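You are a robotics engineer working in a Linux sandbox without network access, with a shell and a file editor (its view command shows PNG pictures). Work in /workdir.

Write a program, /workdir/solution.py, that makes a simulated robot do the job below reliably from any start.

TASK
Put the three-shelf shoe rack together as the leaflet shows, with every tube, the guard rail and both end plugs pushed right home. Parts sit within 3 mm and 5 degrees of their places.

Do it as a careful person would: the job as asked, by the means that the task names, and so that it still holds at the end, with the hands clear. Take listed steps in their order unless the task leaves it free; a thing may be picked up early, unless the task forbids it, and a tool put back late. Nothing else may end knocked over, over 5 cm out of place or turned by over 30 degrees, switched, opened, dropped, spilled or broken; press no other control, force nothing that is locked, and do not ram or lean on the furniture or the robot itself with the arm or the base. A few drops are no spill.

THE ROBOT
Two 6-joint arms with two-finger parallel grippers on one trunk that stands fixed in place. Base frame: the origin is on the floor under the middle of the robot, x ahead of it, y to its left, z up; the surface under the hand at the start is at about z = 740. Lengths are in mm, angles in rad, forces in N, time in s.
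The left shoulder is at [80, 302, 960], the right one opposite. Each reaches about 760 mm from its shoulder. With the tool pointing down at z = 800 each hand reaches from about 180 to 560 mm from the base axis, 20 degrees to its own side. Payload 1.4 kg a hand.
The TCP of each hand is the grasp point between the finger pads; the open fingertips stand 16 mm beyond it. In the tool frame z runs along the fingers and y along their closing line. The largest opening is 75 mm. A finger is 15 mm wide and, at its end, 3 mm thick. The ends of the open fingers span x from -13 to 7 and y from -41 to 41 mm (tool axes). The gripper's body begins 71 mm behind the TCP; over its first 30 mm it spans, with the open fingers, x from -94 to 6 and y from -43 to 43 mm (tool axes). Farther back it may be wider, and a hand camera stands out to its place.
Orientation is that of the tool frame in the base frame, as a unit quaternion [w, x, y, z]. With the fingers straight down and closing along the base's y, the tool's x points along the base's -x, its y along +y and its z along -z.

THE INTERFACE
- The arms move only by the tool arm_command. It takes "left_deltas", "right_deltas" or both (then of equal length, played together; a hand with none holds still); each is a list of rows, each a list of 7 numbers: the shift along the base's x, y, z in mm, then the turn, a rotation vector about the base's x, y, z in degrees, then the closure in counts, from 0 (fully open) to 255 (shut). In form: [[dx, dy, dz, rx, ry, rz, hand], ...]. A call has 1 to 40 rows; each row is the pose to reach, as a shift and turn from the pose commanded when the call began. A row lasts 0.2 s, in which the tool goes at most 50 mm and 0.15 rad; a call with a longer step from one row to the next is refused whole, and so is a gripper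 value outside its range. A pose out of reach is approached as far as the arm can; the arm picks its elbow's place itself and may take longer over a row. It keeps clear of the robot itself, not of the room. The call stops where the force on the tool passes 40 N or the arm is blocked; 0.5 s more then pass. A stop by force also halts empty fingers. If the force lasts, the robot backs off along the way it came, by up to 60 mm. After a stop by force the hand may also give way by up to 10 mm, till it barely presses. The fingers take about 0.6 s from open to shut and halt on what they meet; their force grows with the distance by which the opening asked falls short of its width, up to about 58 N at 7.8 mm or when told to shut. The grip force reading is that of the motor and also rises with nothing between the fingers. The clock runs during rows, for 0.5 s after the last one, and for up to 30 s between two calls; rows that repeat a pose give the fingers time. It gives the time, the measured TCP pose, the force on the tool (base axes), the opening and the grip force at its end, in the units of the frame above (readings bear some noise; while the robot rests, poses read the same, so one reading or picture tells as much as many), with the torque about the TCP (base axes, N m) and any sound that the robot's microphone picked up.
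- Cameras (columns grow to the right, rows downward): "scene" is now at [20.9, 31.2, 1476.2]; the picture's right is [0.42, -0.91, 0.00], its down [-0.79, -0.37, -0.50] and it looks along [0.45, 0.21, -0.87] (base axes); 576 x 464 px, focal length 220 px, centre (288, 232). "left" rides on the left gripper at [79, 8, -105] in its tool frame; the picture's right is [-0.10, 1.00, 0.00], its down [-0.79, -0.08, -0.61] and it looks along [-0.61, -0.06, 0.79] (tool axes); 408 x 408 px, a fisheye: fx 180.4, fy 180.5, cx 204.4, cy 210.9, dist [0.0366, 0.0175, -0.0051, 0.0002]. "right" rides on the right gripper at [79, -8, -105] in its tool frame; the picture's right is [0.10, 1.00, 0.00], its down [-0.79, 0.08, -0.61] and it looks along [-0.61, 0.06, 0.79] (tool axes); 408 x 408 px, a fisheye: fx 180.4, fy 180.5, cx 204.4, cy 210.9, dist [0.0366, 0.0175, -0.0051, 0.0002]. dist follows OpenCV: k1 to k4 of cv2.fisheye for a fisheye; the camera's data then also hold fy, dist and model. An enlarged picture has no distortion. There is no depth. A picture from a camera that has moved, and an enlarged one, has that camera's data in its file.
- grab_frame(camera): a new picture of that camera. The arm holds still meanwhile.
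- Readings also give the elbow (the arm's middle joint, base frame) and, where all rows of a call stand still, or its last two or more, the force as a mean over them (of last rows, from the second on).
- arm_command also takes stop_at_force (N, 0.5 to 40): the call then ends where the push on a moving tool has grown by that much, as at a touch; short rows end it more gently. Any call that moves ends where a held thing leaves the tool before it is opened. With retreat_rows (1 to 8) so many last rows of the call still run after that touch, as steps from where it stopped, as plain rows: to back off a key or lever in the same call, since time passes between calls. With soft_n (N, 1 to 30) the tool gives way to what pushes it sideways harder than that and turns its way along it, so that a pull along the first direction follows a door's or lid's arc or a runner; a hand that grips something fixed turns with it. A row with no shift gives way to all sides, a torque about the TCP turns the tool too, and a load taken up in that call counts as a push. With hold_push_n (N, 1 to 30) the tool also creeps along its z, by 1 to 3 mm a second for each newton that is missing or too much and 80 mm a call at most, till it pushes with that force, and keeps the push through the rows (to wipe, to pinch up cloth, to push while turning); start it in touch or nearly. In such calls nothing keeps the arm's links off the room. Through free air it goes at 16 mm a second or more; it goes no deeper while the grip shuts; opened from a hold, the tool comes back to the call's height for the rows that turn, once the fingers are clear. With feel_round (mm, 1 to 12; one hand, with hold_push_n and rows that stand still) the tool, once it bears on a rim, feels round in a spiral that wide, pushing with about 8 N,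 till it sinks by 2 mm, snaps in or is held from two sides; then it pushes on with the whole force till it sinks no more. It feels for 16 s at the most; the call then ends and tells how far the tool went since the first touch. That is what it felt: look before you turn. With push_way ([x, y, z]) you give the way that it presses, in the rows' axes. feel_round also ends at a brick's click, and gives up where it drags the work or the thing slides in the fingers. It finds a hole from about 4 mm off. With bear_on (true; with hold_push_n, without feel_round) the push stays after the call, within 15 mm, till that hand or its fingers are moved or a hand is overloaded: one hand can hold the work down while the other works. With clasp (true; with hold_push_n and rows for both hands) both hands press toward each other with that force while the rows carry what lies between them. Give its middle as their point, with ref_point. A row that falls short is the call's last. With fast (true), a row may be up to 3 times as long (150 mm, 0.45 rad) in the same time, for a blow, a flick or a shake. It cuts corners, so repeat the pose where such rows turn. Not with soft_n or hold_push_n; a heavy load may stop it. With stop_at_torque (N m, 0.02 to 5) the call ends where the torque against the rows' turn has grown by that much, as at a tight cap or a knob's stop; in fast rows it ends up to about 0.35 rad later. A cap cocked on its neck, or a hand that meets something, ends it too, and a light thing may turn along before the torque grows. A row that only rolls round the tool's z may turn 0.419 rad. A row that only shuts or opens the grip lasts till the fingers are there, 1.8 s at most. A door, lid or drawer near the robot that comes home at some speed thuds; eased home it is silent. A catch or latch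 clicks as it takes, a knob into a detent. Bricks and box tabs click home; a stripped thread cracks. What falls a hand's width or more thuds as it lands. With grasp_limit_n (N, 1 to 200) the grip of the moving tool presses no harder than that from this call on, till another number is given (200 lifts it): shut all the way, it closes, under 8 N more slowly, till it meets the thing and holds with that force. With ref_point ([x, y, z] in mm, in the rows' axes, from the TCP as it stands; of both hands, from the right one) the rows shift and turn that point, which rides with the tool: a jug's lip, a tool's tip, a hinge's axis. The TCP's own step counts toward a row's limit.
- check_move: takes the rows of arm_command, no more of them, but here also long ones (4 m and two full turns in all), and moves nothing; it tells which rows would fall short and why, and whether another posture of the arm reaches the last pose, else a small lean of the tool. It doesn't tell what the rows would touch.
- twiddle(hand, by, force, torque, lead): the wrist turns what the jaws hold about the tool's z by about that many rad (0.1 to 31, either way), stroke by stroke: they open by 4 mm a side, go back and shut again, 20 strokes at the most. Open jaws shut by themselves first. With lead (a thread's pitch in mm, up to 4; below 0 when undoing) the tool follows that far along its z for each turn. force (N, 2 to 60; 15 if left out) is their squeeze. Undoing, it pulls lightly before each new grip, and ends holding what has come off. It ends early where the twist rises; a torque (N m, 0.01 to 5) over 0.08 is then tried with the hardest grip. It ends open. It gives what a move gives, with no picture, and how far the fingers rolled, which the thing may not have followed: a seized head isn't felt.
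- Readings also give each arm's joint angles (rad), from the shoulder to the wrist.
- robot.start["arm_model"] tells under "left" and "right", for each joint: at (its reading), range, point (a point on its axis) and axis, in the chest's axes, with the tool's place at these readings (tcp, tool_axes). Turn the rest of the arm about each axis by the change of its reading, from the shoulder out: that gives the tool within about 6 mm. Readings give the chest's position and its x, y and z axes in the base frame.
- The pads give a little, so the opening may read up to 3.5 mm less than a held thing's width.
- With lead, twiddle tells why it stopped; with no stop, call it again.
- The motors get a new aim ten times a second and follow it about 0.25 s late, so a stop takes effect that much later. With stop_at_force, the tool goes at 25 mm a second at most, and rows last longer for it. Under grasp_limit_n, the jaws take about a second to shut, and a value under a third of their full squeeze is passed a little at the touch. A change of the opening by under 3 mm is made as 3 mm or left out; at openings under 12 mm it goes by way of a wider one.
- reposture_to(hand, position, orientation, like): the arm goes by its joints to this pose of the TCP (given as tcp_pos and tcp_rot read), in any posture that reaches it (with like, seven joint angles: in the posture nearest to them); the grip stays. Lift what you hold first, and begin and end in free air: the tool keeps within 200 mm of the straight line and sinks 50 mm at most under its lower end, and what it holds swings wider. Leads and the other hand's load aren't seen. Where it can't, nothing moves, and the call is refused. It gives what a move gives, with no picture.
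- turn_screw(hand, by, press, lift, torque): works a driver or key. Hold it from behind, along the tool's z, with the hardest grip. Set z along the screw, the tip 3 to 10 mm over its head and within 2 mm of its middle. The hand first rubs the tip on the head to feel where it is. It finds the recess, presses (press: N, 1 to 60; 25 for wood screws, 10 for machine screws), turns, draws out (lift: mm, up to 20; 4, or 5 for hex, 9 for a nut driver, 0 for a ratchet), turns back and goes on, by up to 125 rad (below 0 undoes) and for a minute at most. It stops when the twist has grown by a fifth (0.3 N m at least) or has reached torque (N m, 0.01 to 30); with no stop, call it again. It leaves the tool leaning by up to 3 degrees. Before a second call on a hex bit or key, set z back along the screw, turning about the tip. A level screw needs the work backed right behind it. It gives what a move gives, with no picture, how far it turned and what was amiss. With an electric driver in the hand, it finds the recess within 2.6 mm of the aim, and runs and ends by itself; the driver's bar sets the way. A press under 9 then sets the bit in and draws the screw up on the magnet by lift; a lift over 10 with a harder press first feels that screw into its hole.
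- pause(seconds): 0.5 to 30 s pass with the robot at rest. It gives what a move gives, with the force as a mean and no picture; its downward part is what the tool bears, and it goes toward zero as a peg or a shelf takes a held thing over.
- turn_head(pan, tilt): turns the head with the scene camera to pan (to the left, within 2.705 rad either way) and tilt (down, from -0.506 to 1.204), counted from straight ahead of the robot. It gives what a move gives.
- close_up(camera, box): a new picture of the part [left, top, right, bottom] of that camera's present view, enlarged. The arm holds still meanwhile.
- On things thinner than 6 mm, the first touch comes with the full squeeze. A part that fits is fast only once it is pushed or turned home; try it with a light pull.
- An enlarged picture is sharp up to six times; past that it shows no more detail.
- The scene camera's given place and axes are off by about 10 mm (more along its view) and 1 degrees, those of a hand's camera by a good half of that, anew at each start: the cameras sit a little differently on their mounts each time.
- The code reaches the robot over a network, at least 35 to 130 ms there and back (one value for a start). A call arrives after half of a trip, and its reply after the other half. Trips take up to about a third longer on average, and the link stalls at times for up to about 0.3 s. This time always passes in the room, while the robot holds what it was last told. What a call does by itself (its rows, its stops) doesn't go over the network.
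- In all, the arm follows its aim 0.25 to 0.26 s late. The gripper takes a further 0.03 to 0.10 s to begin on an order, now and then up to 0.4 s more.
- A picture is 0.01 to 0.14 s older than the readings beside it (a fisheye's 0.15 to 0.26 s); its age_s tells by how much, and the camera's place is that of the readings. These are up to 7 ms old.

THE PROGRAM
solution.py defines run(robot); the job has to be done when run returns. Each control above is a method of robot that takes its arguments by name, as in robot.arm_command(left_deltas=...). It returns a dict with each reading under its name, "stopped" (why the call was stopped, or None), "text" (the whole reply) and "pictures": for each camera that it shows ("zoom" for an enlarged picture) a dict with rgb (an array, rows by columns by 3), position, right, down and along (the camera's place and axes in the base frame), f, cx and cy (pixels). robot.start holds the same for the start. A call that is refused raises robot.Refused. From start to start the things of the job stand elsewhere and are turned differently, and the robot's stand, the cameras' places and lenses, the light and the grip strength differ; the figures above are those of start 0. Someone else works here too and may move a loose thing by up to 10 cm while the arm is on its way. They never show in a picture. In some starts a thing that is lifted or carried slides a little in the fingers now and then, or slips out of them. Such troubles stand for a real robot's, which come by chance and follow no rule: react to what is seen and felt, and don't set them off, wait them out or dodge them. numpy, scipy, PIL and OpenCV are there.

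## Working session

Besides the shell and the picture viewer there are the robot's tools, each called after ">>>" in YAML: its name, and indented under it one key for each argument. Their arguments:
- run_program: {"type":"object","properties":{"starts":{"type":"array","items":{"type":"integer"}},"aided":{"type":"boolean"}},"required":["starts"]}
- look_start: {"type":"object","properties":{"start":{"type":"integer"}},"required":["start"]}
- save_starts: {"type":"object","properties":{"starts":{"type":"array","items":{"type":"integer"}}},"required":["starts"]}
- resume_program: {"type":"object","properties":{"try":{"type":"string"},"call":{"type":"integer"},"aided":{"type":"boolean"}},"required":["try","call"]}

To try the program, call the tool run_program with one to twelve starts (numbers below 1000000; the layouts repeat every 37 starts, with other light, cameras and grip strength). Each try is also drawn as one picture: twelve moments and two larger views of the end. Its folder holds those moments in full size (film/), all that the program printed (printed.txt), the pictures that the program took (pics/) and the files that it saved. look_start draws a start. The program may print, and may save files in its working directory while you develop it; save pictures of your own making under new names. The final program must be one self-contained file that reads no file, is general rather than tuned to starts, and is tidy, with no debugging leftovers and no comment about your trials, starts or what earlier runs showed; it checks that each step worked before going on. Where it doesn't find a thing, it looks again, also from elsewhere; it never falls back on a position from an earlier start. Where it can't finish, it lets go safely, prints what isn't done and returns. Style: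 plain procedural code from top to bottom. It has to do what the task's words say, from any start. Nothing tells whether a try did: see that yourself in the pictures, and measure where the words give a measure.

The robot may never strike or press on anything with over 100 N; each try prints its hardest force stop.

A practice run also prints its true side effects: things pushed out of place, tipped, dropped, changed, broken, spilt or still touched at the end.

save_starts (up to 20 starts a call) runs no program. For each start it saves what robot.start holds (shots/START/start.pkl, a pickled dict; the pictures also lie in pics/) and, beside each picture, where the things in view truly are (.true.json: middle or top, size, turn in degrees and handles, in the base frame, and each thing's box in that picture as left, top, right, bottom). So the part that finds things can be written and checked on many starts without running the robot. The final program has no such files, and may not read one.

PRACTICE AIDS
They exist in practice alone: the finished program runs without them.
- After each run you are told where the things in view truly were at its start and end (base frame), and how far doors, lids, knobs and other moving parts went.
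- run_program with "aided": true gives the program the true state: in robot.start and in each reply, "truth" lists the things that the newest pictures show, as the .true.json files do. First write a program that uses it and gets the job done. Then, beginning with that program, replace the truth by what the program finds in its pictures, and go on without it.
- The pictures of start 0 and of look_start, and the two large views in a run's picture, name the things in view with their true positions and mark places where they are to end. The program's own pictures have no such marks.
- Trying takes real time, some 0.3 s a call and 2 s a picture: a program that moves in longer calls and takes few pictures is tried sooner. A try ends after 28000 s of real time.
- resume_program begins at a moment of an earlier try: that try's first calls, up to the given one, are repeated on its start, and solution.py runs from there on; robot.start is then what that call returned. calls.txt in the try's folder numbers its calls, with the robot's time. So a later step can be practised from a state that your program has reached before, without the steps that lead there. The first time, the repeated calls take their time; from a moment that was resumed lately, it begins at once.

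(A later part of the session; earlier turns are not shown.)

```bash
cd /workdir && sed -n 980,1410p src/steps.py
```

```text
        press_on([put(T, SOCKETS[heights.argmax()])], 15)
    raise Failed('a shelf does not go right down')


def place_shelf(level):
    if len(S['rack']) == level:
        seat = shelf_seat(level)
        hover = shift(z=SOCKET_DEPTH + 30) @ seat
        if not S['left']['held']:
            take_shelf(hover, seat)
        travel('left', tool_for('left', hover), 22)
        lower_shelf(level)
        let_go('left', 28)
        S['rack'].append(seat)
        map_things()
        draw_away('left', 35 * UP - 20 * where('left')[:3, 2], 12)
    seat_shelf(level)


# ---------------------------------------------------------------- the guard rail

RAIL_LOAD = 0.6, np.array([0, 0, -10.0]), np.array([[x, 0, 0, 8.0] for x in range(-200, 201, 20)]
                                                   + [[end * HALF_LENGTH, 0, z, 8] for end in (-1, 1) for z in range(-70, 0, 15)])
RAIL_TIPS = np.array([[-HALF_LENGTH, 0, -RAIL_HEIGHT], [HALF_LENGTH, 0, -RAIL_HEIGHT]])
HOLDER_WIDTH = (16.0, 24.0)


def see_rail(belief, standing, skip):
    """Work the rail's bar and legs into a belief, and their tips unless it stands. Gives the picture of each leg that was seen."""
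    pictures = [None, None]
    for n in (1, 0):
        tip, top = RAIL_TIPS[n], RAIL_TIPS[n] * [1, 1, 0]
        picture = close_view('scene', put(belief['T'], [top, tip - 15 * UP, 0.5 * top]), 25)
        see_sides(belief, picture, 0.45 * top, 0.85 * top, TUBE_RADIUS, skip)
        if see_sides(belief, picture, top - 30 * UP, tip + (22 if standing else 2) * UP, TUBE_RADIUS, skip):
            pictures[n] = picture
            if not standing:
                see_end(belief, picture, tip, -UP, TUBE_RADIUS, skip, plain=True)
    return pictures


def see_held_rail(hand):
    belief = held_belief(hand, 2.5, [1.5, 3.5 if hand == 'right' else 1.5, 1.5])
    T = belief['T']  # DEV
    pictures = see_rail(belief, False, named('rack'))
    told('held rail', belief, T, *RAIL_TIPS)  # DEV
    seen_held(hand, belief['T'])
    return pictures


def far_sockets():
    return np.array([socket(2, end_sockets(2, end)[1]) for end in ends_from_right(2)])


def rail_seat(mouths):
    return flat(*mouths.mean(0) + (RAIL_HEIGHT - SOCKET_DEPTH) * UP, np.arctan2(*(mouths[1] - mouths[0])[1::-1]))


def least_leg_depth(mouths):
    return (mouths - put(held_at('left'), RAIL_TIPS))[:, 2].min()


def insert_rail():
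    """Bring both legs of the held rail into the far sockets and push it down. Once in, it is not lifted: it would take the shelf along."""
    mouths, taken = far_sockets(), S['left']['held']
    for _ in range(4):
        for _ in range(5):
            S['left']['held'] = taken
            for mouth, picture in zip(mouths, see_held_rail('left')):
                seen, score = find_ring(picture, picture['from'], mouth, 5, *SOCKET_MOUTH[:3]) if picture else (mouth, 0)
                note('  mouth', seen - mouth, score)  # DEV
                mouth[:] = seen if score > SOCKET_MOUTH[3] else mouth
            seat = rail_seat(mouths)
            above = shift(z=SOCKET_DEPTH + 8) @ seat
            misses = put(held_at('left'), RAIL_TIPS) - put(above, RAIL_TIPS)
            note('rail misses', misses.ravel())  # DEV
            if np.abs(misses[:, :2]).max() < 1.5 and np.abs(misses[:, 2]).max() < 3.5:
                break
            close_in(above, misses)
        line('left', tool_for('left', shift(z=4) @ seat), 2.5, touch=True)
        note('rail half', (put(held_at('left'), RAIL_TIPS) - mouths).ravel())  # DEV
        if least_leg_depth(mouths) > 3:
            line('left', tool_for('left', shift(z=-8) @ seat), 4, touch=True)
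            for force in (5, 9):
                press('left', -force * UP, hold=2)
                note('rail down', (put(held_at('left'), RAIL_TIPS) - mouths).ravel())  # DEV
                if least_leg_depth(mouths) > 13:
                    break
            return
        line('left', tool_for('left', shift(z=6) @ above), 5)
    raise Failed('the rail does not go into its sockets')


def see_standing_rail(*doubt):
    """Bring the pose of the rail on the board up to date. Says how far it has moved."""
    old = S['rail']
    belief = dict(T=old, cov=spread(*doubt))
    seen = see_rail(belief, True, ['rail'])
    told('rail stands', belief, old)  # DEV
    if not any(seen):
        raise Failed('the rail is not to be seen')
    S['rail'] = belief['T']
    map_things()
    return np.linalg.norm(S['rail'][:3, 3] - old[:3, 3])


def slide_board():
    """Draw the board a little away from the robot's trunk by one of its empty tube holders."""
    by, middle = S['slide'], np.mean(S['board'][2:])
    options = [(abs(p[1] - middle) / 300 + abs(pitch - 75) / 300, tool(p, heading, pitch))
               for p in S['holders'] for heading in range(-90, 91, 15) for pitch in range(55, 91, 10)]
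    G, _ = easiest(options, lambda G, least: ease('left', [G, shift(z=40) @ G, shift(by, 0, 40) @ G], 36, skip=['board'], least=least), -0.5)
    if G is None:
        raise Failed('the rail stands too near to the robot')
    note('slide board', G[:3, 3], G[:3, 2], _)  # DEV
    grip('left', G, G, shift(z=40) @ G, 36, HOLDER_WIDTH, lambda: True)
    moved = haul('left', np.array([1.0, 0, 0]), by)
    note('  slid', moved, S['left']['gap'])  # DEV
    S['slide'] -= moved
    move_board(shift(moved))
    fingers('left', 36)
    state('  opened')  # DEV
    rise('left', 40, 12)
    park('left')


def plan_rail_lift():
    """Grip of the right hand on the bar of the standing rail, or None."""
    T = S['rail']
    picks = [(along / 600 + abs(pitch - 60) / 300, tool([-along, 0, 0], 0, pitch)) for along in range(110, 171, 15) for pitch in range(40, 91, 10)]
    return easiest(picks, lambda G, least: ease('right', [T @ G, shift(z=100) @ T @ G], 26, skip=['rail'], least=least), 0.2 if S['slide'] > 8 else -1)[0]


def draw_rail_out():
    """Stand the gripped rail upright and lift it out of its holders, bearing toward the far leg so that this does not jam."""
    T, S['rail'] = S['rail'], None
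    take_up('right', T, RAIL_LOAD)
    upright = upright_at(T, put(T, RAIL_TIPS.mean(0)), RAIL_TIPS.mean(0))
    line('right', tool_for('right', shift(z=2) @ upright), 4)
    for _ in range(3):
        line('right', tool_for('right', upright @ shift(2, 0, 38)), 4)
        held = S['right']['held']
        see_held_rail('right')
        if put(held_at('right'), RAIL_TIPS[1])[2] > BOARD_Z + 27:
            S['right']['held'] = held
            return rise('right', 70, 20)
        note('MISHAP the far leg is not out')  # DEV
    line('right', tool_for('right', upright), 4, touch=True)
    let_go('right', 26)
    S['rail'] = T
    rise('right', 40, 12)
    raise Failed('the rail does not come out of its holders')


def take_rail(hover, seat):
    """Lift the rail with the right hand and pass it to the left one, which takes the middle of its bar."""
    if S['rail'] is None:
        raise Failed('the rail is not to be found')
    if S['slide'] > 8 and plan_rail_lift() is None:
        slide_board()
    see_standing_rail([12, 7, 1], [3, 0.1, 3])
    T, giving = S['rail'], plan_rail_lift()
    if giving is None:
        raise Failed('the rail is out of reach')
    grips = [(abs(pitch - 10) / 300 + beyond / 100, tool(np.zeros(3), -90, pitch, 90) @ shift(z=-beyond)) for pitch in (0, 5, 10, 15) for beyond in (0, 5)]
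    taking, _ = easiest(grips, lambda G, least: ease('left', [hover @ G, seat @ G], 26, least=least), -99)
    note('rail grips', twist(taking), _, giving[:3, 3], np.degrees(np.arcsin(-giving[2, 2])))  # DEV
    giving, plan = plan_hand_over([giving], [(taking, taking @ shift(z=-45))], RAIL_LOAD, 26)
    grip('right', T, T @ giving, shift(z=40) @ T @ giving, 26, TUBE_WIDTH, lambda: see_standing_rail([12, 3, 1], [1.5, 0.1, 1]) < 5)
    draw_rail_out()
    hand_over(*plan, 26, TUBE_WIDTH, see_held_rail, rigid(turn([np.pi / 2, 0, 0]), 16 * UP))


def guard_heights():
    """How far the bar of the rail on the rack is above its seat, at either end."""
    seat, heights = rail_seat(far_sockets()), []
    for top in RAIL_TIPS * [1, 1, 0]:
        belief = dict(T=seat, cov=spread([0.1, 0.5, 6], [1, 1, 0.1]))
        if not see_sides(belief, close_view('scene', put(seat, [top, 0.45 * top]), 30), 0.45 * top, 0.85 * top, TUBE_RADIUS, list(S['boxes']), 0.5):
            S['guard'] = None
            raise Failed('the rail does not stand on the rack')
        told('guard', belief, seat, 0.65 * top)  # DEV
        heights.append(put(belief['T'], 0.65 * top)[2] - seat[2, 3])
    return np.array(heights)


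def place_rail():
    see_rack()
    if S['guard'] is None:
        seat = rail_seat(far_sockets())
        hover = shift(z=SOCKET_DEPTH + 16) @ seat
        if not S['left']['held']:
            take_rail(hover, seat)
        travel('left', tool_for('left', hover), 25)
        insert_rail()
        line('left', shift(z=0.5) @ where('left'), 5, touch=True)
        let_go('left', 26)
        S['guard'] = seat
        map_things()
        back_off('left')
    for force in (9, 12, 15, 15):
        park('left')
        see_rack()
        heights = guard_heights()
        if heights.max() < 2:
            return
        note('MISHAP rail is not down', heights)  # DEV
        high = RAIL_TIPS[heights.argmax(), 0]
        press_on(put(S['guard'], [[share * high, 0, heights.max() + TUBE_RADIUS] for share in (0.7, 0.5, 0.3)]), force)
    raise Failed('the rail does not go right down')


# ---------------------------------------------------------------- the plugs

PLUG_LOAD = 0.05, np.zeros(3), np.array([[0, 0, -8, 8.0], [0, 0, -20, 5]])
PLUG_TIP = np.array([0, 0, -PLUG_LENGTH])
PLUG_STEM = PLUG_LENGTH - PLUG_HEAD
PLUG_WIDTH = (12.5, 15.6)


def plug_seating(mouth, pitch, least=-9.0):
    """Best tool pose that seats a plug, held at this pitch, in the socket at `mouth`, and its worth."""
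    out, view = bearing('left', mouth), np.degrees(np.arctan2(*(mouth - S['scene'][:3, 3])[1::-1]))
    places = [(abs(yaw) / 300 + max(0, 30 - abs(out + yaw - view)) / 100, corner_at(mouth + 2 * UP, out + yaw, pitch)) for yaw in range(-48, 49, 12)]
    return easiest(places, lambda G, least: ease('left', [G, shift(z=PLUG_STEM + 14) @ G], 28, skip=named('rack'), least=least), least)


def plan_plug(T, mouth):
    """Tool pose that grips the plug at T by its head, so that it can be seated at `mouth`."""
    plans = {}

    def rate(pitch, least):
        picks = [(abs(yaw) / 400, corner_at(T[:3, 3] - (PLUG_HEAD - 2) * UP, bearing('left', T[:3, 3]) + yaw, pitch)) for yaw in range(-75, 76, 15)]
        plans[pitch], picking = easiest(picks, lambda G, least: ease('left', [G, shift(z=30) @ G], 28, skip=['board'], least=least), least)
        place, placing = plug_seating(mouth, pitch, least)
        return -9 if plans[pitch] is None or place is None else min(picking, placing)

    pitch, _ = easiest([(abs(pitch - 48) / 300, pitch) for pitch in range(33, 76, 3)], rate, -0.3)
    if pitch is None:
        raise Failed('no plug can be brought to a socket')
    note('plan plug', pitch, _)  # DEV
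    return plans[pitch]


def see_standing_plug(T):
    belief = dict(T=T, cov=spread([2.5, 2.5, 0.01], 0.01))
    seen = see_plug(belief, close_view('scene', [T[:3, 3]], 25), list(S['boxes']))
    told('plug', belief, T)  # DEV
    return belief['T'] if seen else T


def plug_is_there(T):
    """Check a standing plug with the hand's camera, and let the arm learn from it."""
    picture = close_view('left', put(T, [[0, 0, 0], PLUG_TIP]), 16)
    belief = dict(T=T, cov=spread(2.7, 0.01))
    there = see_plug(belief, picture, ['board'])
    if there:
        learn_point('left', picture, put(T, -PLUG_HEAD * UP), put(belief['T'], -PLUG_HEAD * UP))
    told('there', belief, T)  # DEV
    return there


def see_plug_over(mouth):
    """Measure the held plug against a socket, with the hand's camera and the scene camera."""
    top = held_at('left')[:3, 3]
    near, far = close_view('left', [mouth - 3 * UP, top], 14), close_view('scene', [mouth, top], 16)
    sight_mouth('left', near, mouth, SOCKET_MOUTH)
    belief = held_belief('left', [1.5, 1, 2], [0.5, 3, 0.5])
    T = belief['T']  # DEV
    see_plug_tip(belief, near)
    see_end(belief, near, -PLUG_HEAD * UP, -UP, PLUG_RADIUS, named('rack'))
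    add_arm_doubt(belief, 'left')
    see_plug_tip(belief, far)
    told('held plug', belief, T, PLUG_TIP)  # DEV
    seen_held('left', belief['T'])
    held_truth('plug', [0, 0, -12.5])  # DEV


def insert_plug(mouth):
    for offset in ((0, 0), (0, 0), (2, 0), (-2, 0), (0, 2), (0, -2)):
        see_plug_over(mouth)
        tip = put(S['left']['held']['pose'], PLUG_TIP)
        at_mouth = shift(*mouth + [*offset, 0] - put(where('left'), tip)) @ where('left')
        line('left', shift(z=7) @ at_mouth, 5)
        settle('left', shift(z=5) @ at_mouth, tip)
        line('left', shift(z=-PLUG_STEM - 4) @ at_mouth, 3, touch=True)
        way = put(where('left'), tip) - mouth
        note('insert', DEV['e'], way)  # DEV
        if way[2] < -4 and np.hypot(*way[:2]) < 5.5:
            return
        line('left', shift(z=14 - way[2]) @ where('left'), 6)
        line('left', shift(z=14) @ at_mouth, 6)
    raise Failed('a plug does not go into its socket')


def take_plug(mouth):
    if not S['plugs']:
        raise Failed('a plug is not to be found')
    n = int(np.argmin([misses_at(T) for T in S['plugs']]))
    T = see_standing_plug(S['plugs'][n])
    G = plan_plug(T, mouth)
    grip('left', T, G, shift(z=30) @ G, 28, PLUG_WIDTH, lambda: plug_is_there(T))
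    del S['plugs'][n]
    take_up('left', T, PLUG_LOAD)
    line('left', shift(z=30) @ where('left'), 8)


def plug_height(mouth):
    """How far the plug in a socket is above its seat, or None if none shows there."""
    T = shift(*mouth + PLUG_HEAD * UP)
    picture = close_view('scene', [mouth, T[:3, 3]], 22)
    belief = dict(T=T, cov=spread([0.7, 0.7, 4], 0.01))
    seen = see_plug(belief, picture, list(S['boxes']))
    head, sleeve = sample(picture, put(picture['from'], mouth + np.multiply.outer([[3, 5, 7, 9], [-14, -18, -22, -26]], UP)))[0].max(2)
    note('  dark', head, sleeve)  # DEV
    told('cap', belief, T)  # DEV
    return belief['T'][2, 3] - T[2, 3] if seen and np.median(head) < 0.6 * np.median(sleeve) else None


def place_plug(end):
    k = end_sockets(2, end)[0]
    if not S['left']['held']:
        take_plug(socket(2, k))
    place, _ = plug_seating(socket(2, k), np.degrees(np.arcsin(-S['left']['held']['pose'][2, 2])), -99)
    travel('left', shift(z=PLUG_STEM + 14) @ place)
    insert_plug(socket(2, k))
    line('left', shift(z=0.5) @ where('left'), 5, touch=True)
    let_go('left', 28)
    line('left', shift(z=25) @ place, 8)
    height = 0
    for force in (10, 15, 22):
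        press_on([socket(2, k) + (PLUG_HEAD + height) * UP], force)
        park('left')
        see_rack()
        height = plug_height(socket(2, k))
        if height is None:
            break
        if height < 2:
            return S['caps'].append(end)
    raise Failed('a plug does not sit in its socket')


def place_plugs():
    S['plugs'] = search_board(find_plugs, 2 - len(S['caps']) - in_hand(PLUG_LOAD))
    for end in ends_from_right(2):
        if end not in S['caps']:
            place_plug(end)


# ---------------------------------------------------------------- the whole job

def clear_hands():
    """Take both hands out of the way, opening an empty one that is close to something."""
    for hand in ('right', 'left'):
        arm = S[hand]
        if hand == 'right' and arm['held']:
            put_down(hand)
        if not arm['held'] and clearance(hand, arm['q'], arm['gap']) < 25 or not arm['held'] and arm['closure'] == 255:
            fingers(hand, 30)
            back_off(hand, 50)
        park(hand)


def find_loose_shelves():
    """Look for the shelves that are neither in the rack nor in a hand."""
    count = 3 - len(S['rack']) - in_hand(SHELF_LOAD)
    if count:
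        guesses = [T for T in search_print(whole_view('scene'), RIM_Z) if off_rack(T[:3, 3])]
        found = [see_shelf_on(T, RIM_Z, rough=True) for T in guesses[:count]]
        S['loose'] = sorted((levelled(T) for T in found if T is not None), key=lambda T: -T[1, 3])


def take_stock():
    """After a mishap, look anew where everything is."""
    clear_hands()
    see_rack()
    level = len(S['rack']) - 1
    find_loose_shelves()
    if level < 2:
        count_posts(level)
        tubes, panels = S['tubes'], S['panels']
        look_at_board()
        follow_board(tubes, panels)
    elif S['guard'] is None and not in_hand(RAIL_LOAD):
        for T in search_board(find_rails, 1):
            S['rail'] = T
    map_things()


def carry_out(step, *arguments):
    """Work at a step of the leaflet, taking stock after every mishap."""
    for attempt in range(6):
        try:
            if attempt:
                take_stock()
            return step(*arguments)
        except Exception as mishap:
            note('MISHAP', mishap if isinstance(mishap, Failed) else traceback.format_exc())  # DEV
            last = mishap
    raise last


def run(robot):
    S.update(robot=robot, lenses=robot.start['pictures'], boxes={}, chance=np.random.default_rng(0))
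    for hand in ('left', 'right'):
        start_arm(hand)
    steps = [('the base shelf', bring_base_near),
             ('the lower tubes', place_tubes, 0), ('the lower panels', place_panels, 0), ('the middle shelf', place_shelf, 1),
             ('the upper tubes', place_tubes, 1), ('the upper panels', place_panels, 1), ('the top shelf', place_shelf, 2),
             ('the guard rail', place_rail), ('the end plugs', place_plugs)]
    try:
        get_ready()
        check('ready')  # DEV
        while steps:
            carry_out(*steps[0][1:])
            check(steps[0][0].split(' ', 1)[1].replace(' ', '_'))  # DEV
            del steps[0]
        print('The rack is put together.')
    except Exception as mishap:
        note('STOP', mishap if isinstance(mishap, Failed) else traceback.format_exc())  # DEV
        print(f"Stopped, as {mishap}. Not done: {', '.join(step[0] for step in steps)}.")
    for hand in ('left', 'right'):
        try:
            if S[hand]['held']:
                put_down(hand)
            park(hand)
        except Exception as mishap:
            print(f'The {hand} hand stays where it is, as {mishap}.')
```

```bash
cd /workdir && cat src/move.py; cat tmp/k1.py
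```

```text
# ---------------------------------------------------------------- moving
# The joints are soft, so every row leads the wanted posture by what friction
# and the held weight will take away again.

FRICTION = np.array([2.0, 0.0, 2.5, 2.5, 4.0, 4.0]) / 1000


def call(name, **arguments):
    try:
        reply = getattr(S['robot'], name)(**arguments)
    except S['robot'].Refused as refusal:
        raise Failed(f'{name} was refused: {refusal}')
    record(name, arguments, reply)  # DEV
    if 'left_tcp_pos' in reply:
        for hand in ('left', 'right'):
            read_arm(hand, reply)
    return reply


def play(hand, poses, **options):
    """Send the arm through poses, given as it reads them. Says whether it got through."""
    arm = S[hand]
    for first in range(0, len(poses), 40):
        part = poses[first:first + 40]
        steps = [gap_between(arm['command'], T) for T in part]
        rows = [[*map(float, s[:3]), *map(float, np.degrees(s[3:])), arm['closure']] for s in steps]
        reply = call('arm_command', **{hand + '_deltas': rows}, **options)
        short = reply['stopped'] or 'out of reach' in reply['text']
        arm['command'] = chain(hand, arm['q'])[0] if short else part[-1]
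        if arm['held'] and (arm['gap'] < 4 or 'left the tool' in str(reply['stopped'])):
            arm['held'] = None
            raise Failed(f'a part slipped out of the {hand} hand')
        if short:
            return False
    return True


def give(hand, q, force, point):
    """How far the joints yield to the reaction of a force (N) that acts at a point of the tool."""
    T, axes, points = chain(hand, q)
    return jacobian(T @ shift(*point), axes, points)[:3].T @ force / 1000 / STIFFNESS


def drag(hand, q):
    """Each joint's lag from friction, and its sag under what the hand holds."""
    held = S[hand]['held']
    friction = FRICTION + [0, 0.65e-3 * abs(own_weight(*chain(hand, q))[1]) + 1e-4, 0, 0, 0, 0]
    return friction, give(hand, q, held['weight'] * UP, held['centre']) if held else 0 * q


def follow(hand, path, touch=False, rest=2):
    """Take the joints along a list of postures. With `touch`, the way may end against something."""
    arm, last = S[hand], S[hand]['q']
    friction, sag = drag(hand, last)
    lead = posture(hand, arm['command'])[0] - last - sag
    way = np.clip(lead / friction, -1, 1)
    strain = lead - way * friction
    rows = []
    for k, q in enumerate(path):
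        friction, sag = drag(hand, q)
        way, last = np.clip(way + (q - last) / 0.0006, -1, 1), q
        rows.append(q + friction * way + sag + strain * max(0, 1 - (k + 1) / min(len(path), 4)))
    through = play(hand, [chain(hand, q)[0] for q in rows + rows[-1:] * rest])
    if through and not touch:
        arm['command'] = chain(hand, arm['q'] + rows[-1] - last)[0]
    miss = gap_between(chain(hand, last)[0], chain(hand, arm['q'])[0])  # DEV
    DEV['log'][-1]['miss'] = miss  # DEV
    if np.linalg.norm(miss[:3]) > 4 and not touch: note('  missed by', hand, miss[:3], np.degrees(miss[3:]))  # DEV
    return through


def paced(hand, path, pace, easing=3):
    """Postures along path(0..1), eased at both ends, with the tool going at most `pace` mm a row."""
    s = np.linspace(0, 1, 25)
    poses = [chain(hand, path(v))[0] for v in s]
    steps = np.array([gap_between(A, B) for A, B in zip(poses, poses[1:])])
    cost = np.maximum(np.linalg.norm(steps[:, :3], axis=1), 320 * np.linalg.norm(steps[:, 3:], axis=1)) / pace
    done = np.r_[0, np.cumsum(cost + 1e-9)]
    count = int(np.ceil(done[-1]))
    share = np.cumsum(np.convolve(np.ones(count), np.ones(min(count, easing))))
    return [path(v) for v in np.interp(share / share[-1] * done[-1], done, s)]


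def line(hand, target, pace=25.0, touch=False):
    """Straight move of the true tool to `target`."""
    first, last = chain(hand, S[hand]['q'])[0], chain(hand, reach(hand, target))[0]
    follow(hand, paced(hand, lambda s: posture(hand, blend(first, last, s))[0], pace), touch)


def swing(hand, postures, pace=35.0):
    """Move by the joints through some postures."""
    corners = [S[hand]['q'], *postures]
    path = sum((paced(hand, lambda s: a + s * (b - a), pace, 5) for a, b in zip(corners, corners[1:])), [])
    if not follow(hand, path, rest=4) and np.abs(S[hand]['q'] - corners[-1]).max() > 0.06:
        raise Failed(f'the {hand} arm was stopped on its way')


def settle(hand, target, point=(0, 0, 0), within=(0.8, 2.0), tries=4):
    """Work against friction till `point` of the tool is where `target` has it."""
    for _ in range(tries):
        now = where(hand)
        error = put(target, point) - put(now, point)
        upright = np.linalg.norm(gap_between(now, target)[3:]) < 0.012
        if np.linalg.norm(error[:2]) < within[0] and abs(error[2]) < within[1] and upright:
            break
        line(hand, shift(*(0.85 * error)) @ now if upright else blend(now, target, 0.9), min(12, 0.5 + np.linalg.norm(error) / 2))
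    DEV['e'] = put(target, point) - put(where(hand), point)  # DEV


def press(hand, force, point=(0, 0, 0), hold=3):
    """One push with so many newtons from where the tool stands, eased off again within the call."""
    q = S[hand]['q']
    first, rest = posture(hand, S[hand]['command'])[0], q + drag(hand, q)[1]
    last = rest + give(hand, q, force, point)
    grow = paced(hand, lambda s: first + s * (last - first), 25.0)
    fall = paced(hand, lambda s: last + s * (rest - last), 30.0)
    play(hand, [chain(hand, p)[0] for p in grow + grow[-1:] * hold + fall + fall[-1:] * 2])


def haul(hand, way, length):
    """Drag what the hand grips along `way`, pulling harder, and a little upward, till it follows. Says how far it came."""
    start, force, done = where(hand), 3.0, 0.0

    def lead_to(last):
        first = posture(hand, S[hand]['command'])[0]
        path = paced(hand, lambda s: first + s * (last - first), 8.0)
        play(hand, [chain(hand, p)[0] for p in path + path[-1:] * 2])

    while done < length - 3 and force < 20:
        q = reach(hand, shift(*min(done + 8, length) * way) @ start)
        lead_to(q + give(hand, q, force * way + 2 * UP, (0, 0, 0)))
        before, done = done, (where(hand) - start)[:3, 3] @ way
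        force += 1.5 * (done < before + 3)
        state(f'  haul {force} {done:.1f}', hand)  # DEV
    lead_to(S[hand]['q'])
    state(f'  eased', hand)  # DEV
    return (where(hand) - start)[:3, 3] @ way


def bear_down(hand, by):
    """Push straight down, as hard as would take the free tool `by` mm lower. The push stays."""
    q = S[hand]['q']
    step = give(hand, q, -UP, (0, 0, 0))
    step *= -by / (jacobian(*chain(hand, q))[2] @ step)
    follow(hand, paced(hand, lambda s: q + s * step, 6), touch=True)


def fingers(hand, opening, rows=3):
    S[hand]['closure'] = int(round(255 * (1 - opening / FULL_OPEN)))
    play(hand, [S[hand]['command']] * rows)
    return S[hand]['gap']


# ---------------------------------------------------------------- keeping clear
# Things are boxes in S['boxes']; the arm, and what it holds, is a set of balls.

FINGER_BALLS = np.array([[-3, 1, 8, 8], [-7, 2, -10, 10], [-14, 4, -30, 14], [-14, 12, -55, 18], [-50, 12, -58, 18]])
BODY_BALLS = np.array([[-22, 16, -92, 30], [-22, -16, -92, 30], [-66, 16, -92, 30], [-66, -16, -92, 30],
                       [-44, 0, -140, 38], [-44, 0, -190, 45]])
WRIST = np.array([-44, 0, -166.0])
CAMERA_BALLS = np.array([[84, 8, -112, 18], [58, 8, -126, 10], [35, 8, -135, 10], [12, 8, -143, 10]])
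PLATE_EDGE = 165.0
OWN_BODY = dict(plate=(inv(shift(0, 0, 430)), np.array([PLATE_EDGE, 465, 430])),
                left=(inv(shift(55, 300, 900)), np.array([67, 55, 108])),
                right=(inv(shift(55, -300, 900)), np.array([67, 55, 108])))
NOTHING = np.zeros((1, 3)), np.zeros(1)
FIRST_FOREARM_BALL, FIRST_BODY_BALL = 4, 11
FIRST_FINGER_BALL = FIRST_BODY_BALL + len(BODY_BALLS) + len(CAMERA_BALLS)
FIRST_LOAD_BALL = FIRST_FINGER_BALL + 2 * len(FINGER_BALLS)


def box(name, T, half):
    S['boxes'][name] = inv(T), np.array(half, float)


def block(name, low, high):
    box(name, shift(*np.add(low, high) / 2), np.subtract(high, low) / 2)


def balls(hand, q, gap, held):
    T, _, points, _ = true_chain(hand, q)
    finger = FINGER_BALLS + [0, gap / 2, 0, 0]
    own = np.vstack([BODY_BALLS, CAMERA_BALLS * [1, 1 if hand == 'left' else -1, 1, 1], finger, finger * [1, -1, 1, 1]]
                    + ([held['balls']] if held else []))
    motor = points[4] + 22 * unit(points[4] - put(T, WRIST))
    links = np.vstack([np.linspace(points[1], points[2], 4, endpoint=False), np.linspace(points[2], points[3], 6), motor])
    return np.vstack([links, put(T, own[:, :3])]), np.r_[np.full(len(links), 44.0), own[:, 3]]


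def distances(points, boxes=None):
    """Distance of every point (columns) from every box (rows); negative inside."""
    frames, halves = map(np.array, zip(*(boxes or S['boxes']).values()))
    out = np.abs(points @ frames[:, :3, :3].transpose(0, 2, 1) + frames[:, None, :3, 3]) - halves[:, None]
    return np.linalg.norm(np.maximum(out, 0), axis=2) + np.minimum(out.max(2), 0)


def present_balls(hand):
    arm = S[hand]
    if arm.get('balls for') is not arm['q']:
        arm['balls for'], arm['balls'] = arm['q'], balls(hand, arm['q'], arm['gap'], arm['held'])
    return arm['balls']


def clearance(hand, q, gap, held=None, skip=(), other=None):
    """Least distance of the arm from things and from the robot. Fingers and load may touch those in `skip`."""
    centres, radii = balls(hand, q, gap, held)
    places, sizes = other or present_balls(OTHER[hand])
    apart = np.vstack([distances(centres), (cdist(places, centres) - sizes[:, None]).min(0)]) - radii
    apart[[name in skip for name in (*S['boxes'], 'other arm')], FIRST_FINGER_BALL:] = np.inf
    S['nearest'] = (*S['boxes'], 'other arm')[apart.min(1).argmin()], apart.min(0).argmin()  # DEV
    as_read = centres + put(chain(hand, q)[0], BODY_BALLS[0, :3]) - centres[FIRST_BODY_BALL]
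    trunk = (distances(as_read, OWN_BODY) - radii)[:, FIRST_FOREARM_BALL:]
    carried = cdist(centres[:FIRST_BODY_BALL], centres[FIRST_LOAD_BALL:]) - radii[FIRST_LOAD_BALL:] - radii[0]
    if 3 * trunk.min() - 9 < apart.min(): S['nearest'] = 'own', trunk.min(0).argmin() + 4  # DEV
    return min(apart.min(), 3 * trunk.min() - 9, carried.min(initial=np.inf))


def detours(hand, q):
    """Postures above this one, and nearer to the arm's foot or farther from it."""
    T = chain(hand, q)[0]
    inward = unit((S[hand]['point'][0] - T[:3, 3]) * [1, 1, 0])
    found = [posture(hand, shift(*(up * UP + back * inward)) @ T) for up in (0, 40, 90, 160, 240, 320) for back in (0, 70, 150, 240, -90)]
    return [p for p, margin in found[1:] if margin > 0.02]


def strays(hand, start, goal, count):
    """Postures scattered round the straight way between two others."""
    chance, found = S['chance'], []
    for _ in range(8 * count):
        q = start + chance.uniform(-0.1, 1.1) * (goal - start) + chance.normal(size=6) * chance.uniform(0.05, 0.35)
        again, margin = posture(hand, chain(hand, q)[0])
        if len(found) < count and margin > 0.02 and np.abs(again - q).max() < 0.05:
            found.append(q)
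    return found


def route(hand, goal, room=22.0):
    """Short way to a posture that keeps `room` clear, or as nearly so as can be found."""
    arm = S[hand]
    ends = [arm['q'], goal]

    def free(q):
        return clearance(hand, q, arm['gap'], arm['held'])

    at_ends = [free(q) for q in ends]

    def shortfall(q):
        return min(room, *[c - 1 + 0.12 * np.linalg.norm((q - end) * 400) for c, end in zip(at_ends, ends)]) - free(q)

    def leg_shortfall(a, b, steps):
        worst = 1.0
        for s in sorted(np.linspace(0, 1, steps)[1:-1], key=lambda s: (2.5 * s + 0.25) % 0.5):
            worst = max(worst, shortfall(a + s * (b - a)))
            if worst > room - 6:
                return np.inf
        return worst - 1

    nodes, checked = list(ends), {}
    for more in (lambda: [], lambda: detours(hand, ends[0]) + detours(hand, goal),
                 lambda: sum((detours(hand, q) for q in np.linspace(*ends, 5)[1:-1]), []),
                 *[lambda: strays(hand, *ends, 120)] * 4):
        nodes += [q for q in more() if shortfall(q) < 4]
        lengths = cdist(*[np.array(nodes) * [500, 500, 400, 200, 200, 100]] * 2)
        cost = lengths + 60
        for (a, b), worst in checked.items():
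            cost[a, b] = cost[b, a] = cost[a, b] + 60 * worst
        for _ in range(900):
            total, before = dijkstra(cost, indices=1, return_predecessors=True)
            way = [0]
            while np.isfinite(total[0]) and way[-1] != 1:
                way.append(before[way[-1]])
            legs = [tuple(sorted(leg)) for leg in zip(way, way[1:])]
            unknown = [leg for leg in sorted(legs) if leg not in checked]
            if not unknown:
                break
            a, b = unknown[0]
            checked[a, b] = leg_shortfall(nodes[a], nodes[b], int(lengths[a, b] / 22) + 3)
            cost[a, b] = cost[b, a] = cost[a, b] + 60 * checked[a, b]
        if legs and not unknown and (len(nodes) > 90 or sum(checked[leg] for leg in legs) < 2):
            break
    if not legs or unknown:
        raise Failed(f'the {hand} arm finds no free way')
    if len(legs) > 3 or sum(checked[leg] for leg in legs) > 2: note('  tight route', [round(checked[leg]) for leg in legs], len(nodes), len(checked), round(total[0]), np.array(at_ends))  # DEV
    return [nodes[k] for k in way[1:]]


def travel(hand, target, pace=35.0):
    swing(hand, route(hand, reach(hand, target)), pace)


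def ease(hand, poses, gap, held=None, skip=(), least=-9.0, other=None):
    """1 if the poses lie well within reach and clear of things, 0 if one is at a limit or touches."""
    worst = 1.0
    for T in poses:
        q, margin = joints_for(hand, T, 2)
        worst = min(worst, margin / 0.12)
        if worst > least:
            worst = min(worst, clearance(hand, q, gap, held, skip, other) / 18)
        if worst <= least:
            break
    return worst


def easiest(options, rate, least=-9.0):
    """The option with the best rate(option, least) less its cost, and that worth. Options are (cost, option)."""
    best = None
    for cost, option in sorted(options, key=lambda o: o[0]):
        if 1 - cost <= least:
            break
        worth = rate(option, least + cost) - cost
        if worth > least:
            best, least = option, worth
    return best, least


def load(pose, weight, centre, balls, rests=()):
    """What the hand holds: the part's pose in the tool frame, its weight, its balls, and poses to leave it at."""
    return dict(pose=pose, weight=weight, centre=put(pose, centre), balls=np.c_[put(pose, balls[:, :3]), balls[:, 3]],
                own=(weight, centre, balls), rests=rests)


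def take_up(hand, T, part, rests=None):
    """Note that the hand now holds the part that stood at T."""
    S[hand]['held'] = load(inv(where(hand)) @ T, *part, rests or [T])
    map_things()


def held_at(hand):
    return where(hand) @ S[hand]['held']['pose']


def seen_held(hand, T):
    """Note where the held part was seen."""
    held = S[hand]['held']
    S[hand]['held'] = load(inv(where(hand)) @ T, *held['own'], held['rests'])


def tool_for(hand, T):
    """Tool pose that puts the held part at T."""
    return T @ inv(S[hand]['held']['pose'])


def in_sight(hand, G, point, skip=()):
    """1 if the hand's camera has a good view of a point with the tool at G, 0 if it barely shows."""
    C = G @ S[hand]['mount'] @ nudge(S[hand]['x'][MOUNT])
    aside = np.degrees(np.arccos(unit(put(inv(C), point))[2]))
    apart = distances(np.linspace(C[:3, 3], point, 30)[2:-4])[[name not in skip for name in S['boxes']]]
    return min(1, (62 - aside) / 5, (apart.min() - 3) / 8)


def draw_away(hand, way, pace):
    """Straight along `way`, by as much of it as the arm can reach."""
    ways = [s * way for s in np.linspace(0, 1, 11)[1:] if joints_for(hand, shift(*s * way) @ where(hand))[1] > 0.02]
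    if ways:
        line(hand, shift(*ways[-1]) @ where(hand), pace)


def rise(hand, by, pace):
    draw_away(hand, by * UP, pace)


def back_off(hand, by=45.0, pace=15.0):
    draw_away(hand, -by * where(hand)[:3, 2], pace)
exec(open('/workdir/o2.py').read())
load_state('060_start195/upper_tubes.pkl')
print([T[:3,3] for T in S['panels']], S['rack'][0][:3,3])
S['panels']=S['panels'][1:]; S['walls'].append((1,ends_from_right(1)[0])); map_things()
end=ends_from_right(1)[1]; seat=panel_seat(1,end); print(seat[:3,3])
hover = shift(z=TUBE_LENGTH - SOCKET_DEPTH + PANEL_HOVER) @ seat
T=S['panels'][0]
def why(G,gap,skip):
    q,m=joints_for('left',G,2); c=clearance('left',q,gap,None,skip)
    return f"m{m/0.12:5.2f} c{c/18:5.2f} {str(S['nearest']):28s}"
for depth in (13,35,50):
  for pitch in (15,20,25,30,35,40):
    for yaw in (0,-11,-15):
        G=tool(NEAR_SLEEVE - depth * UP, yaw, pitch) @ shift(z=yaw / 4)
        a=ease('left', [hover @ G, seat @ G, seat @ G @ shift(z=-45)], 26, skip=named('post'));b=ease('left', [T @ G, T @ G @ SLEEVE_APPROACH, shift(z=38) @ T @ G], 22, skip=named('panel'))
        if min(a,b)>-1.2: print(depth,pitch,yaw,f'{a:5.2f} {b:5.2f}','| hover',why(hover@G,26,named('post')),'| pick',why(T@G,22,named('panel')),'| appr',why(T@G@SLEEVE_APPROACH,22,named('panel')))
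```

```bash
cd /workdir && python3 tmp/k1.py; grep -h "plan panel" runs/060_start*/trace.txt runs/058_start*/trace.txt | cut -c1-140
```

```text
[array([351.03, 473.63, 873.  ]), array([387.83, 473.23, 873.  ])] [568.1  313.05 778.  ]
[ 569.92  524.44 1067.  ]
13 15 -15  1.00 -0.67 | hover m 3.07 c 7.37 (('post', 1, 0), np.int64(17)) | pick m 2.24 c-0.18 (('rack', 1), np.int64(10))  | appr m-0.67 c 1.03 (('rack', 1), np.int64(10)) 
13 20 -11  1.00 -0.84 | hover m 2.12 c 7.88 (('post', 1, 0), np.int64(17)) | pick m 2.28 c-0.84 (('rack', 1), np.int64(10))  | appr m-0.20 c 0.03 (('rack', 1), np.int64(10)) 
13 20 -15  1.00 -0.32 | hover m 1.36 c 7.92 (('post', 1, 0), np.int64(17)) | pick m 2.93 c-0.32 (('rack', 1), np.int64(10))  | appr m 0.93 c 0.58 (('rack', 1), np.int64(10)) 
13 25 -11  0.46 -0.74 | hover m 0.46 c 8.41 (('post', 1, 0), np.int64(17)) | pick m 3.25 c-0.74 (('rack', 1), np.int64(10))  | appr m 1.09 c-0.03 (('rack', 1), np.int64(10)) 
13 25 -15 -0.31 -0.05 | hover m-0.31 c 8.45 (('post', 1, 0), np.int64(17)) | pick m 3.64 c-0.05 (('rack', 1), np.int64(10))  | appr m 2.16 c 0.66 (('rack', 1), np.int64(10)) 
13 30 -11 -1.17 -0.19 | hover m-1.17 c 8.77 (('post', 1, 0), np.int64(17)) | pick m 3.98 c-0.19 (('rack', 1), np.int64(10))  | appr m 2.13 c 0.57 (('rack', 1), np.int64(10)) 
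35 15 -15  1.00 -0.68 | hover m 4.20 c 6.80 (('post', 1, 0), np.int64(17)) | pick m 2.24 c-0.52 ('board', np.int64(17))      | appr m-0.68 c 0.08 ('board', np.int64(17))     
35 20 -11  1.00 -0.84 | hover m 3.53 c 7.24 (('post', 1, 0), np.int64(17)) | pick m 2.28 c-0.84 (('rack', 1), np.int64(10))  | appr m-0.21 c 0.03 (('rack', 1), np.int64(10)) 
35 20 -15  1.00 -0.38 | hover m 2.78 c 7.29 (('post', 1, 0), np.int64(17)) | pick m 2.93 c-0.38 (('rack', 1), np.int64(10))  | appr m 0.92 c 0.57 (('rack', 1), np.int64(10)) 
35 25 -11  1.00 -1.04 | hover m 1.93 c 7.72 (('post', 1, 0), np.int64(17)) | pick m 3.24 c-1.04 (('rack', 1), np.int64(10))  | appr m 1.08 c-0.33 (('rack', 1), np.int64(10)) 
35 25 -15  1.00 -0.53 | hover m 1.18 c 7.76 (('post', 1, 0), np.int64(17)) | pick m 3.64 c-0.53 (('rack', 1), np.int64(10))  | appr m 2.15 c 0.25 (('rack', 1), np.int64(10)) 
35 30 -11  0.35 -1.03 | hover m 0.35 c 8.18 (('post', 1, 0), np.int64(17)) | pick m 3.98 c-1.03 (('rack', 1), np.int64(10))  | appr m 2.13 c-0.27 (('rack', 1), np.int64(10)) 
35 30 -15 -0.38 -0.40 | hover m-0.38 c 8.21 (('post', 1, 0), np.int64(17)) | pick m 4.37 c-0.40 (('rack', 1), np.int64(10))  | appr m 3.13 c 0.40 (('rack', 1), np.int64(10)) 
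35 35 -11 -1.19 -0.63 | hover m-1.19 c 8.50 (('post', 1, 0), np.int64(17)) | pick m 4.57 c-0.63 (('rack', 1), np.int64(10))  | appr m 3.00 c 0.31 (('rack', 1), np.int64(10)) 
50 20 -11  1.00 -0.84 | hover m 4.44 c 6.89 (('post', 1, 0), np.int64(17)) | pick m 2.27 c-0.84 (('rack', 1), np.int64(10))  | appr m-0.21 c 0.03 (('rack', 1), np.int64(10)) 
50 20 -15  1.00 -0.69 | hover m 3.70 c 6.93 (('post', 1, 0), np.int64(17)) | pick m 2.93 c-0.69 ('board', np.int64(17))      | appr m 0.92 c 0.10 ('board', np.int64(17))     
50 25 -11  1.00 -1.04 | hover m 2.89 c 7.32 (('post', 1, 0), np.int64(17)) | pick m 3.24 c-1.04 (('rack', 1), np.int64(10))  | appr m 1.08 c-0.33 (('rack', 1), np.int64(10)) 
50 25 -15  1.00 -0.54 | hover m 2.14 c 7.36 (('post', 1, 0), np.int64(17)) | pick m 3.64 c-0.54 (('rack', 1), np.int64(10))  | appr m 2.15 c 0.23 (('rack', 1), np.int64(10)) 
50 30 -11  1.00 -1.20 | hover m 1.35 c 7.73 (('post', 1, 0), np.int64(17)) | pick m 3.97 c-1.20 (('rack', 1), np.int64(10))  | appr m 2.13 c-0.59 (('rack', 1), np.int64(10)) 
50 30 -15  0.63 -0.69 | hover m 0.63 c 7.78 (('post', 1, 0), np.int64(17)) | pick m 4.37 c-0.69 (('rack', 1), np.int64(10))  | appr m 3.12 c 0.05 (('rack', 1), np.int64(10)) 
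50 35 -11 -0.16 -1.18 | hover m-0.16 c 8.14 (('post', 1, 0), np.int64(17)) | pick m 4.57 c-1.18 (('rack', 1), np.int64(10))  | appr m 3.00 c-0.32 (('rack', 1), np.int64(10)) 
50 35 -15 -0.83 -0.61 | hover m-0.83 c 7.99 (('post', 1, 0), np.int64(11)) | pick m 5.11 c-0.61 (('rack', 1), np.int64(10))  | appr m 3.92 c 0.32 (('rack', 1), np.int64(10)) 
[194 348s] plan panel 2 65.00 -11.00 [-115.24    0.22  -10.51] 0.76
[229 412s] plan panel 2 50.00 0.00 [-114.1    0.   -13. ] 0.95
[389 713s] plan panel 0 35.00 -11.00 [-116.31    0.43  -33.42] 0.19
[419 770s] plan panel 0 25.00 -15.00 [-117.38    0.88  -11.42] -0.29
[196 343s] plan panel 2 65.00 -11.00 [-115.24    0.22  -10.51] 0.79
[226 398s] plan panel 2 50.00 0.00 [-114.1    0.   -13. ] 0.95
[387 693s] plan panel 0 30.00 -11.00 [-116.44    0.45  -11.62] 0.31
[428 748s] plan panel 0 20.00 -15.00 [-117.5     0.91  -11.72] -0.45
[180 321s] plan panel 3 55.00 -11.00 [-115.65    0.3   -10.75] 0.48
[211 379s] plan panel 1 50.00 0.00 [-114.1    0.   -13. ] 0.95
[361 661s] plan panel 0 25.00 -15.00 [-117.38    0.88  -11.42] 0.29
[393 721s] plan panel 0 25.00 -11.00 [-116.55    0.48  -33.84] 0.18
[188 332s] plan panel 2 65.00 -15.00 [-115.63    0.41   -9.6 ] 0.75
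[222 392s] plan panel 2 50.00 0.00 [-114.1    0.   -13. ] 0.95
[370 670s] plan panel 1 30.00 -15.00 [-117.24    0.84  -11.12] 0.77
[401 731s] plan panel 0 30.00 -6.00 [-115.39    0.14  -34.25] 0.48
[179 315s] plan panel 2 65.00 -6.00 [-114.73    0.07  -11.64] 0.84
[212 383s] plan panel 2 50.00 0.00 [-114.1    0.   -13. ] 0.95
[359 669s] plan panel 1 30.00 -15.00 [-117.24    0.84  -11.12] 0.66
[391 732s] plan panel 0 35.00 -6.00 [-115.32    0.13  -49.14] 0.39
[186 321s] plan panel 3 65.00 -6.00 [-114.73    0.07  -11.64] 0.84
[218 386s] plan panel 2 50.00 0.00 [-114.1    0.   -13. ] 0.95
[439 743s] plan panel 1 35.00 -15.00 [-117.07    0.8   -32.85] 0.73
[474 807s] plan panel 0 40.00 -6.00 [-115.24    0.12  -61.04] 0.08
[193 344s] plan panel 2 65.00 -6.00 [-114.73    0.07  -11.64] 0.84
[226 408s] plan panel 2 50.00 0.00 [-114.1    0.   -13. ] 0.95
[381 693s] plan panel 1 30.00 -15.00 [-117.24    0.84  -11.12] 0.42
[410 750s] plan panel 0 35.00 -6.00 [-115.32    0.13  -49.14] 0.53
[181 316s] plan panel 1 60.00 -11.00 [-115.45    0.26  -10.62] 0.73
[217 382s] plan panel 1 50.00 0.00 [-114.1    0.   -13. ] 0.95
[368 665s] plan panel 0 30.00 -11.00 [-116.44    0.45  -11.62] 0.21
[399 725s] plan panel 0 20.00 -15.00 [-117.5     0.91  -11.72] -0.39
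[192 349s] plan panel 3 65.00 -6.00 [-114.73    0.07  -11.64] 0.84
[226 416s] plan panel 2 50.00 0.00 [-114.1    0.   -13. ] 0.95
[373 700s] plan panel 1 30.00 -15.00 [-117.24    0.84  -11.12] 0.40
[403 758s] plan panel 0 30.00 -11.00 [-116.44    0.45  -48.62] 0.32
[176 308s] plan panel 2 55.00 -6.00 [-114.96    0.09  -11.77] 0.19
[208 372s] plan panel 2 50.00 0.00 [-114.1    0.   -13. ] 0.95
[394 708s] plan panel 0 20.00 -15.00 [-117.5     0.91  -11.72] 0.73
[425 766s] plan panel 0 25.00 -6.00 [-115.45    0.14  -34.37] 0.33
[172 301s] plan panel 3 60.00 -15.00 [-115.91    0.49   -9.75] 0.57
[204 360s] plan panel 2 50.00 0.00 [-114.1    0.   -13. ] 0.95
[354 648s] plan panel 1 30.00 -15.00 [-117.24    0.84  -11.12] 0.21
[382 703s] plan panel 0 30.00 -11.00 [-116.44    0.45  -48.62] 0.14
[167 281s] plan panel 2 65.00 0.00 [-114.1    0.   -13. ] 0.86
[201 345s] plan panel 2 50.00 0.00 [-114.1    0.   -13. ] 0.95
[347 617s] plan panel 0 35.00 -11.00 [-116.31    0.43  -11.42] 0.82
[379 680s] plan panel 0 40.00 -6.00 [-115.24    0.12  -49.04] 0.59
[175 292s] plan panel 2 65.00 -6.00 [-114.73    0.07  -11.64] 0.84
[210 359s] plan panel 2 55.00 0.00 [-114.1    0.   -13. ] 0.93
[355 626s] plan panel 1 40.00 -11.00 [-116.17    0.4   -33.23] 0.79
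[386 686s] plan panel 0 40.00 -11.00 [-116.17    0.4   -60.23] 0.07
[173 304s] plan panel 3 65.00 -6.00 [-114.73    0.07  -11.64] 0.84
[204 366s] plan panel 2 50.00 0.00 [-114.1    0.   -13. ] 0.95
[349 643s] plan panel 0 35.00 -11.00 [-116.31    0.43  -33.42] 0.77
[374 694s] plan panel 0 35.00 -11.00 [-116.31    0.43  -60.42] 0.18
[170 293s] plan panel 2 65.00 -6.00 [-114.73    0.07  -11.64] 0.84
[204 360s] plan panel 2 55.00 0.00 [-114.1    0.   -13. ] 0.93
[358 648s] plan panel 1 40.00 -11.00 [-116.17    0.4   -33.23] 0.79
[388 709s] plan panel 0 40.00 -11.00 [-116.17    0.4   -60.23] 0.04
[174 294s] plan panel 2 60.00 -11.00 [-115.45    0.26  -10.62] 0.65
[206 354s] plan panel 2 50.00 0.00 [-114.1    0.   -13. ] 0.95
[353 630s] plan panel 0 30.00 -11.00 [-116.44    0.45  -11.62] 0.35
[383 686s] plan panel 0 20.00 -15.00 [-117.5     0.91  -11.72] -0.33
[177 309s] plan panel 2 65.00 -6.00 [-114.73    0.07  -11.64] 0.84
[208 372s] plan panel 2 50.00 0.00 [-114.1    0.   -13. ] 0.95
[352 646s] plan panel 1 30.00 -15.00 [-117.24    0.84  -11.12] 0.40
[381 703s] plan panel 0 35.00 -6.00 [-115.32    0.13  -49.14] 0.39
[176 301s] plan panel 3 65.00 -6.00 [-114.73    0.07  -11.64] 0.84
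[209 366s] plan panel 2 50.00 0.00 [-114.1    0.   -13. ] 0.95
[360 651s] plan panel 1 30.00 -15.00 [-117.24    0.84  -11.12] 0.65
[392 713s] plan panel 0 35.00 -6.00 [-115.32    0.13  -49.14] 0.40
```

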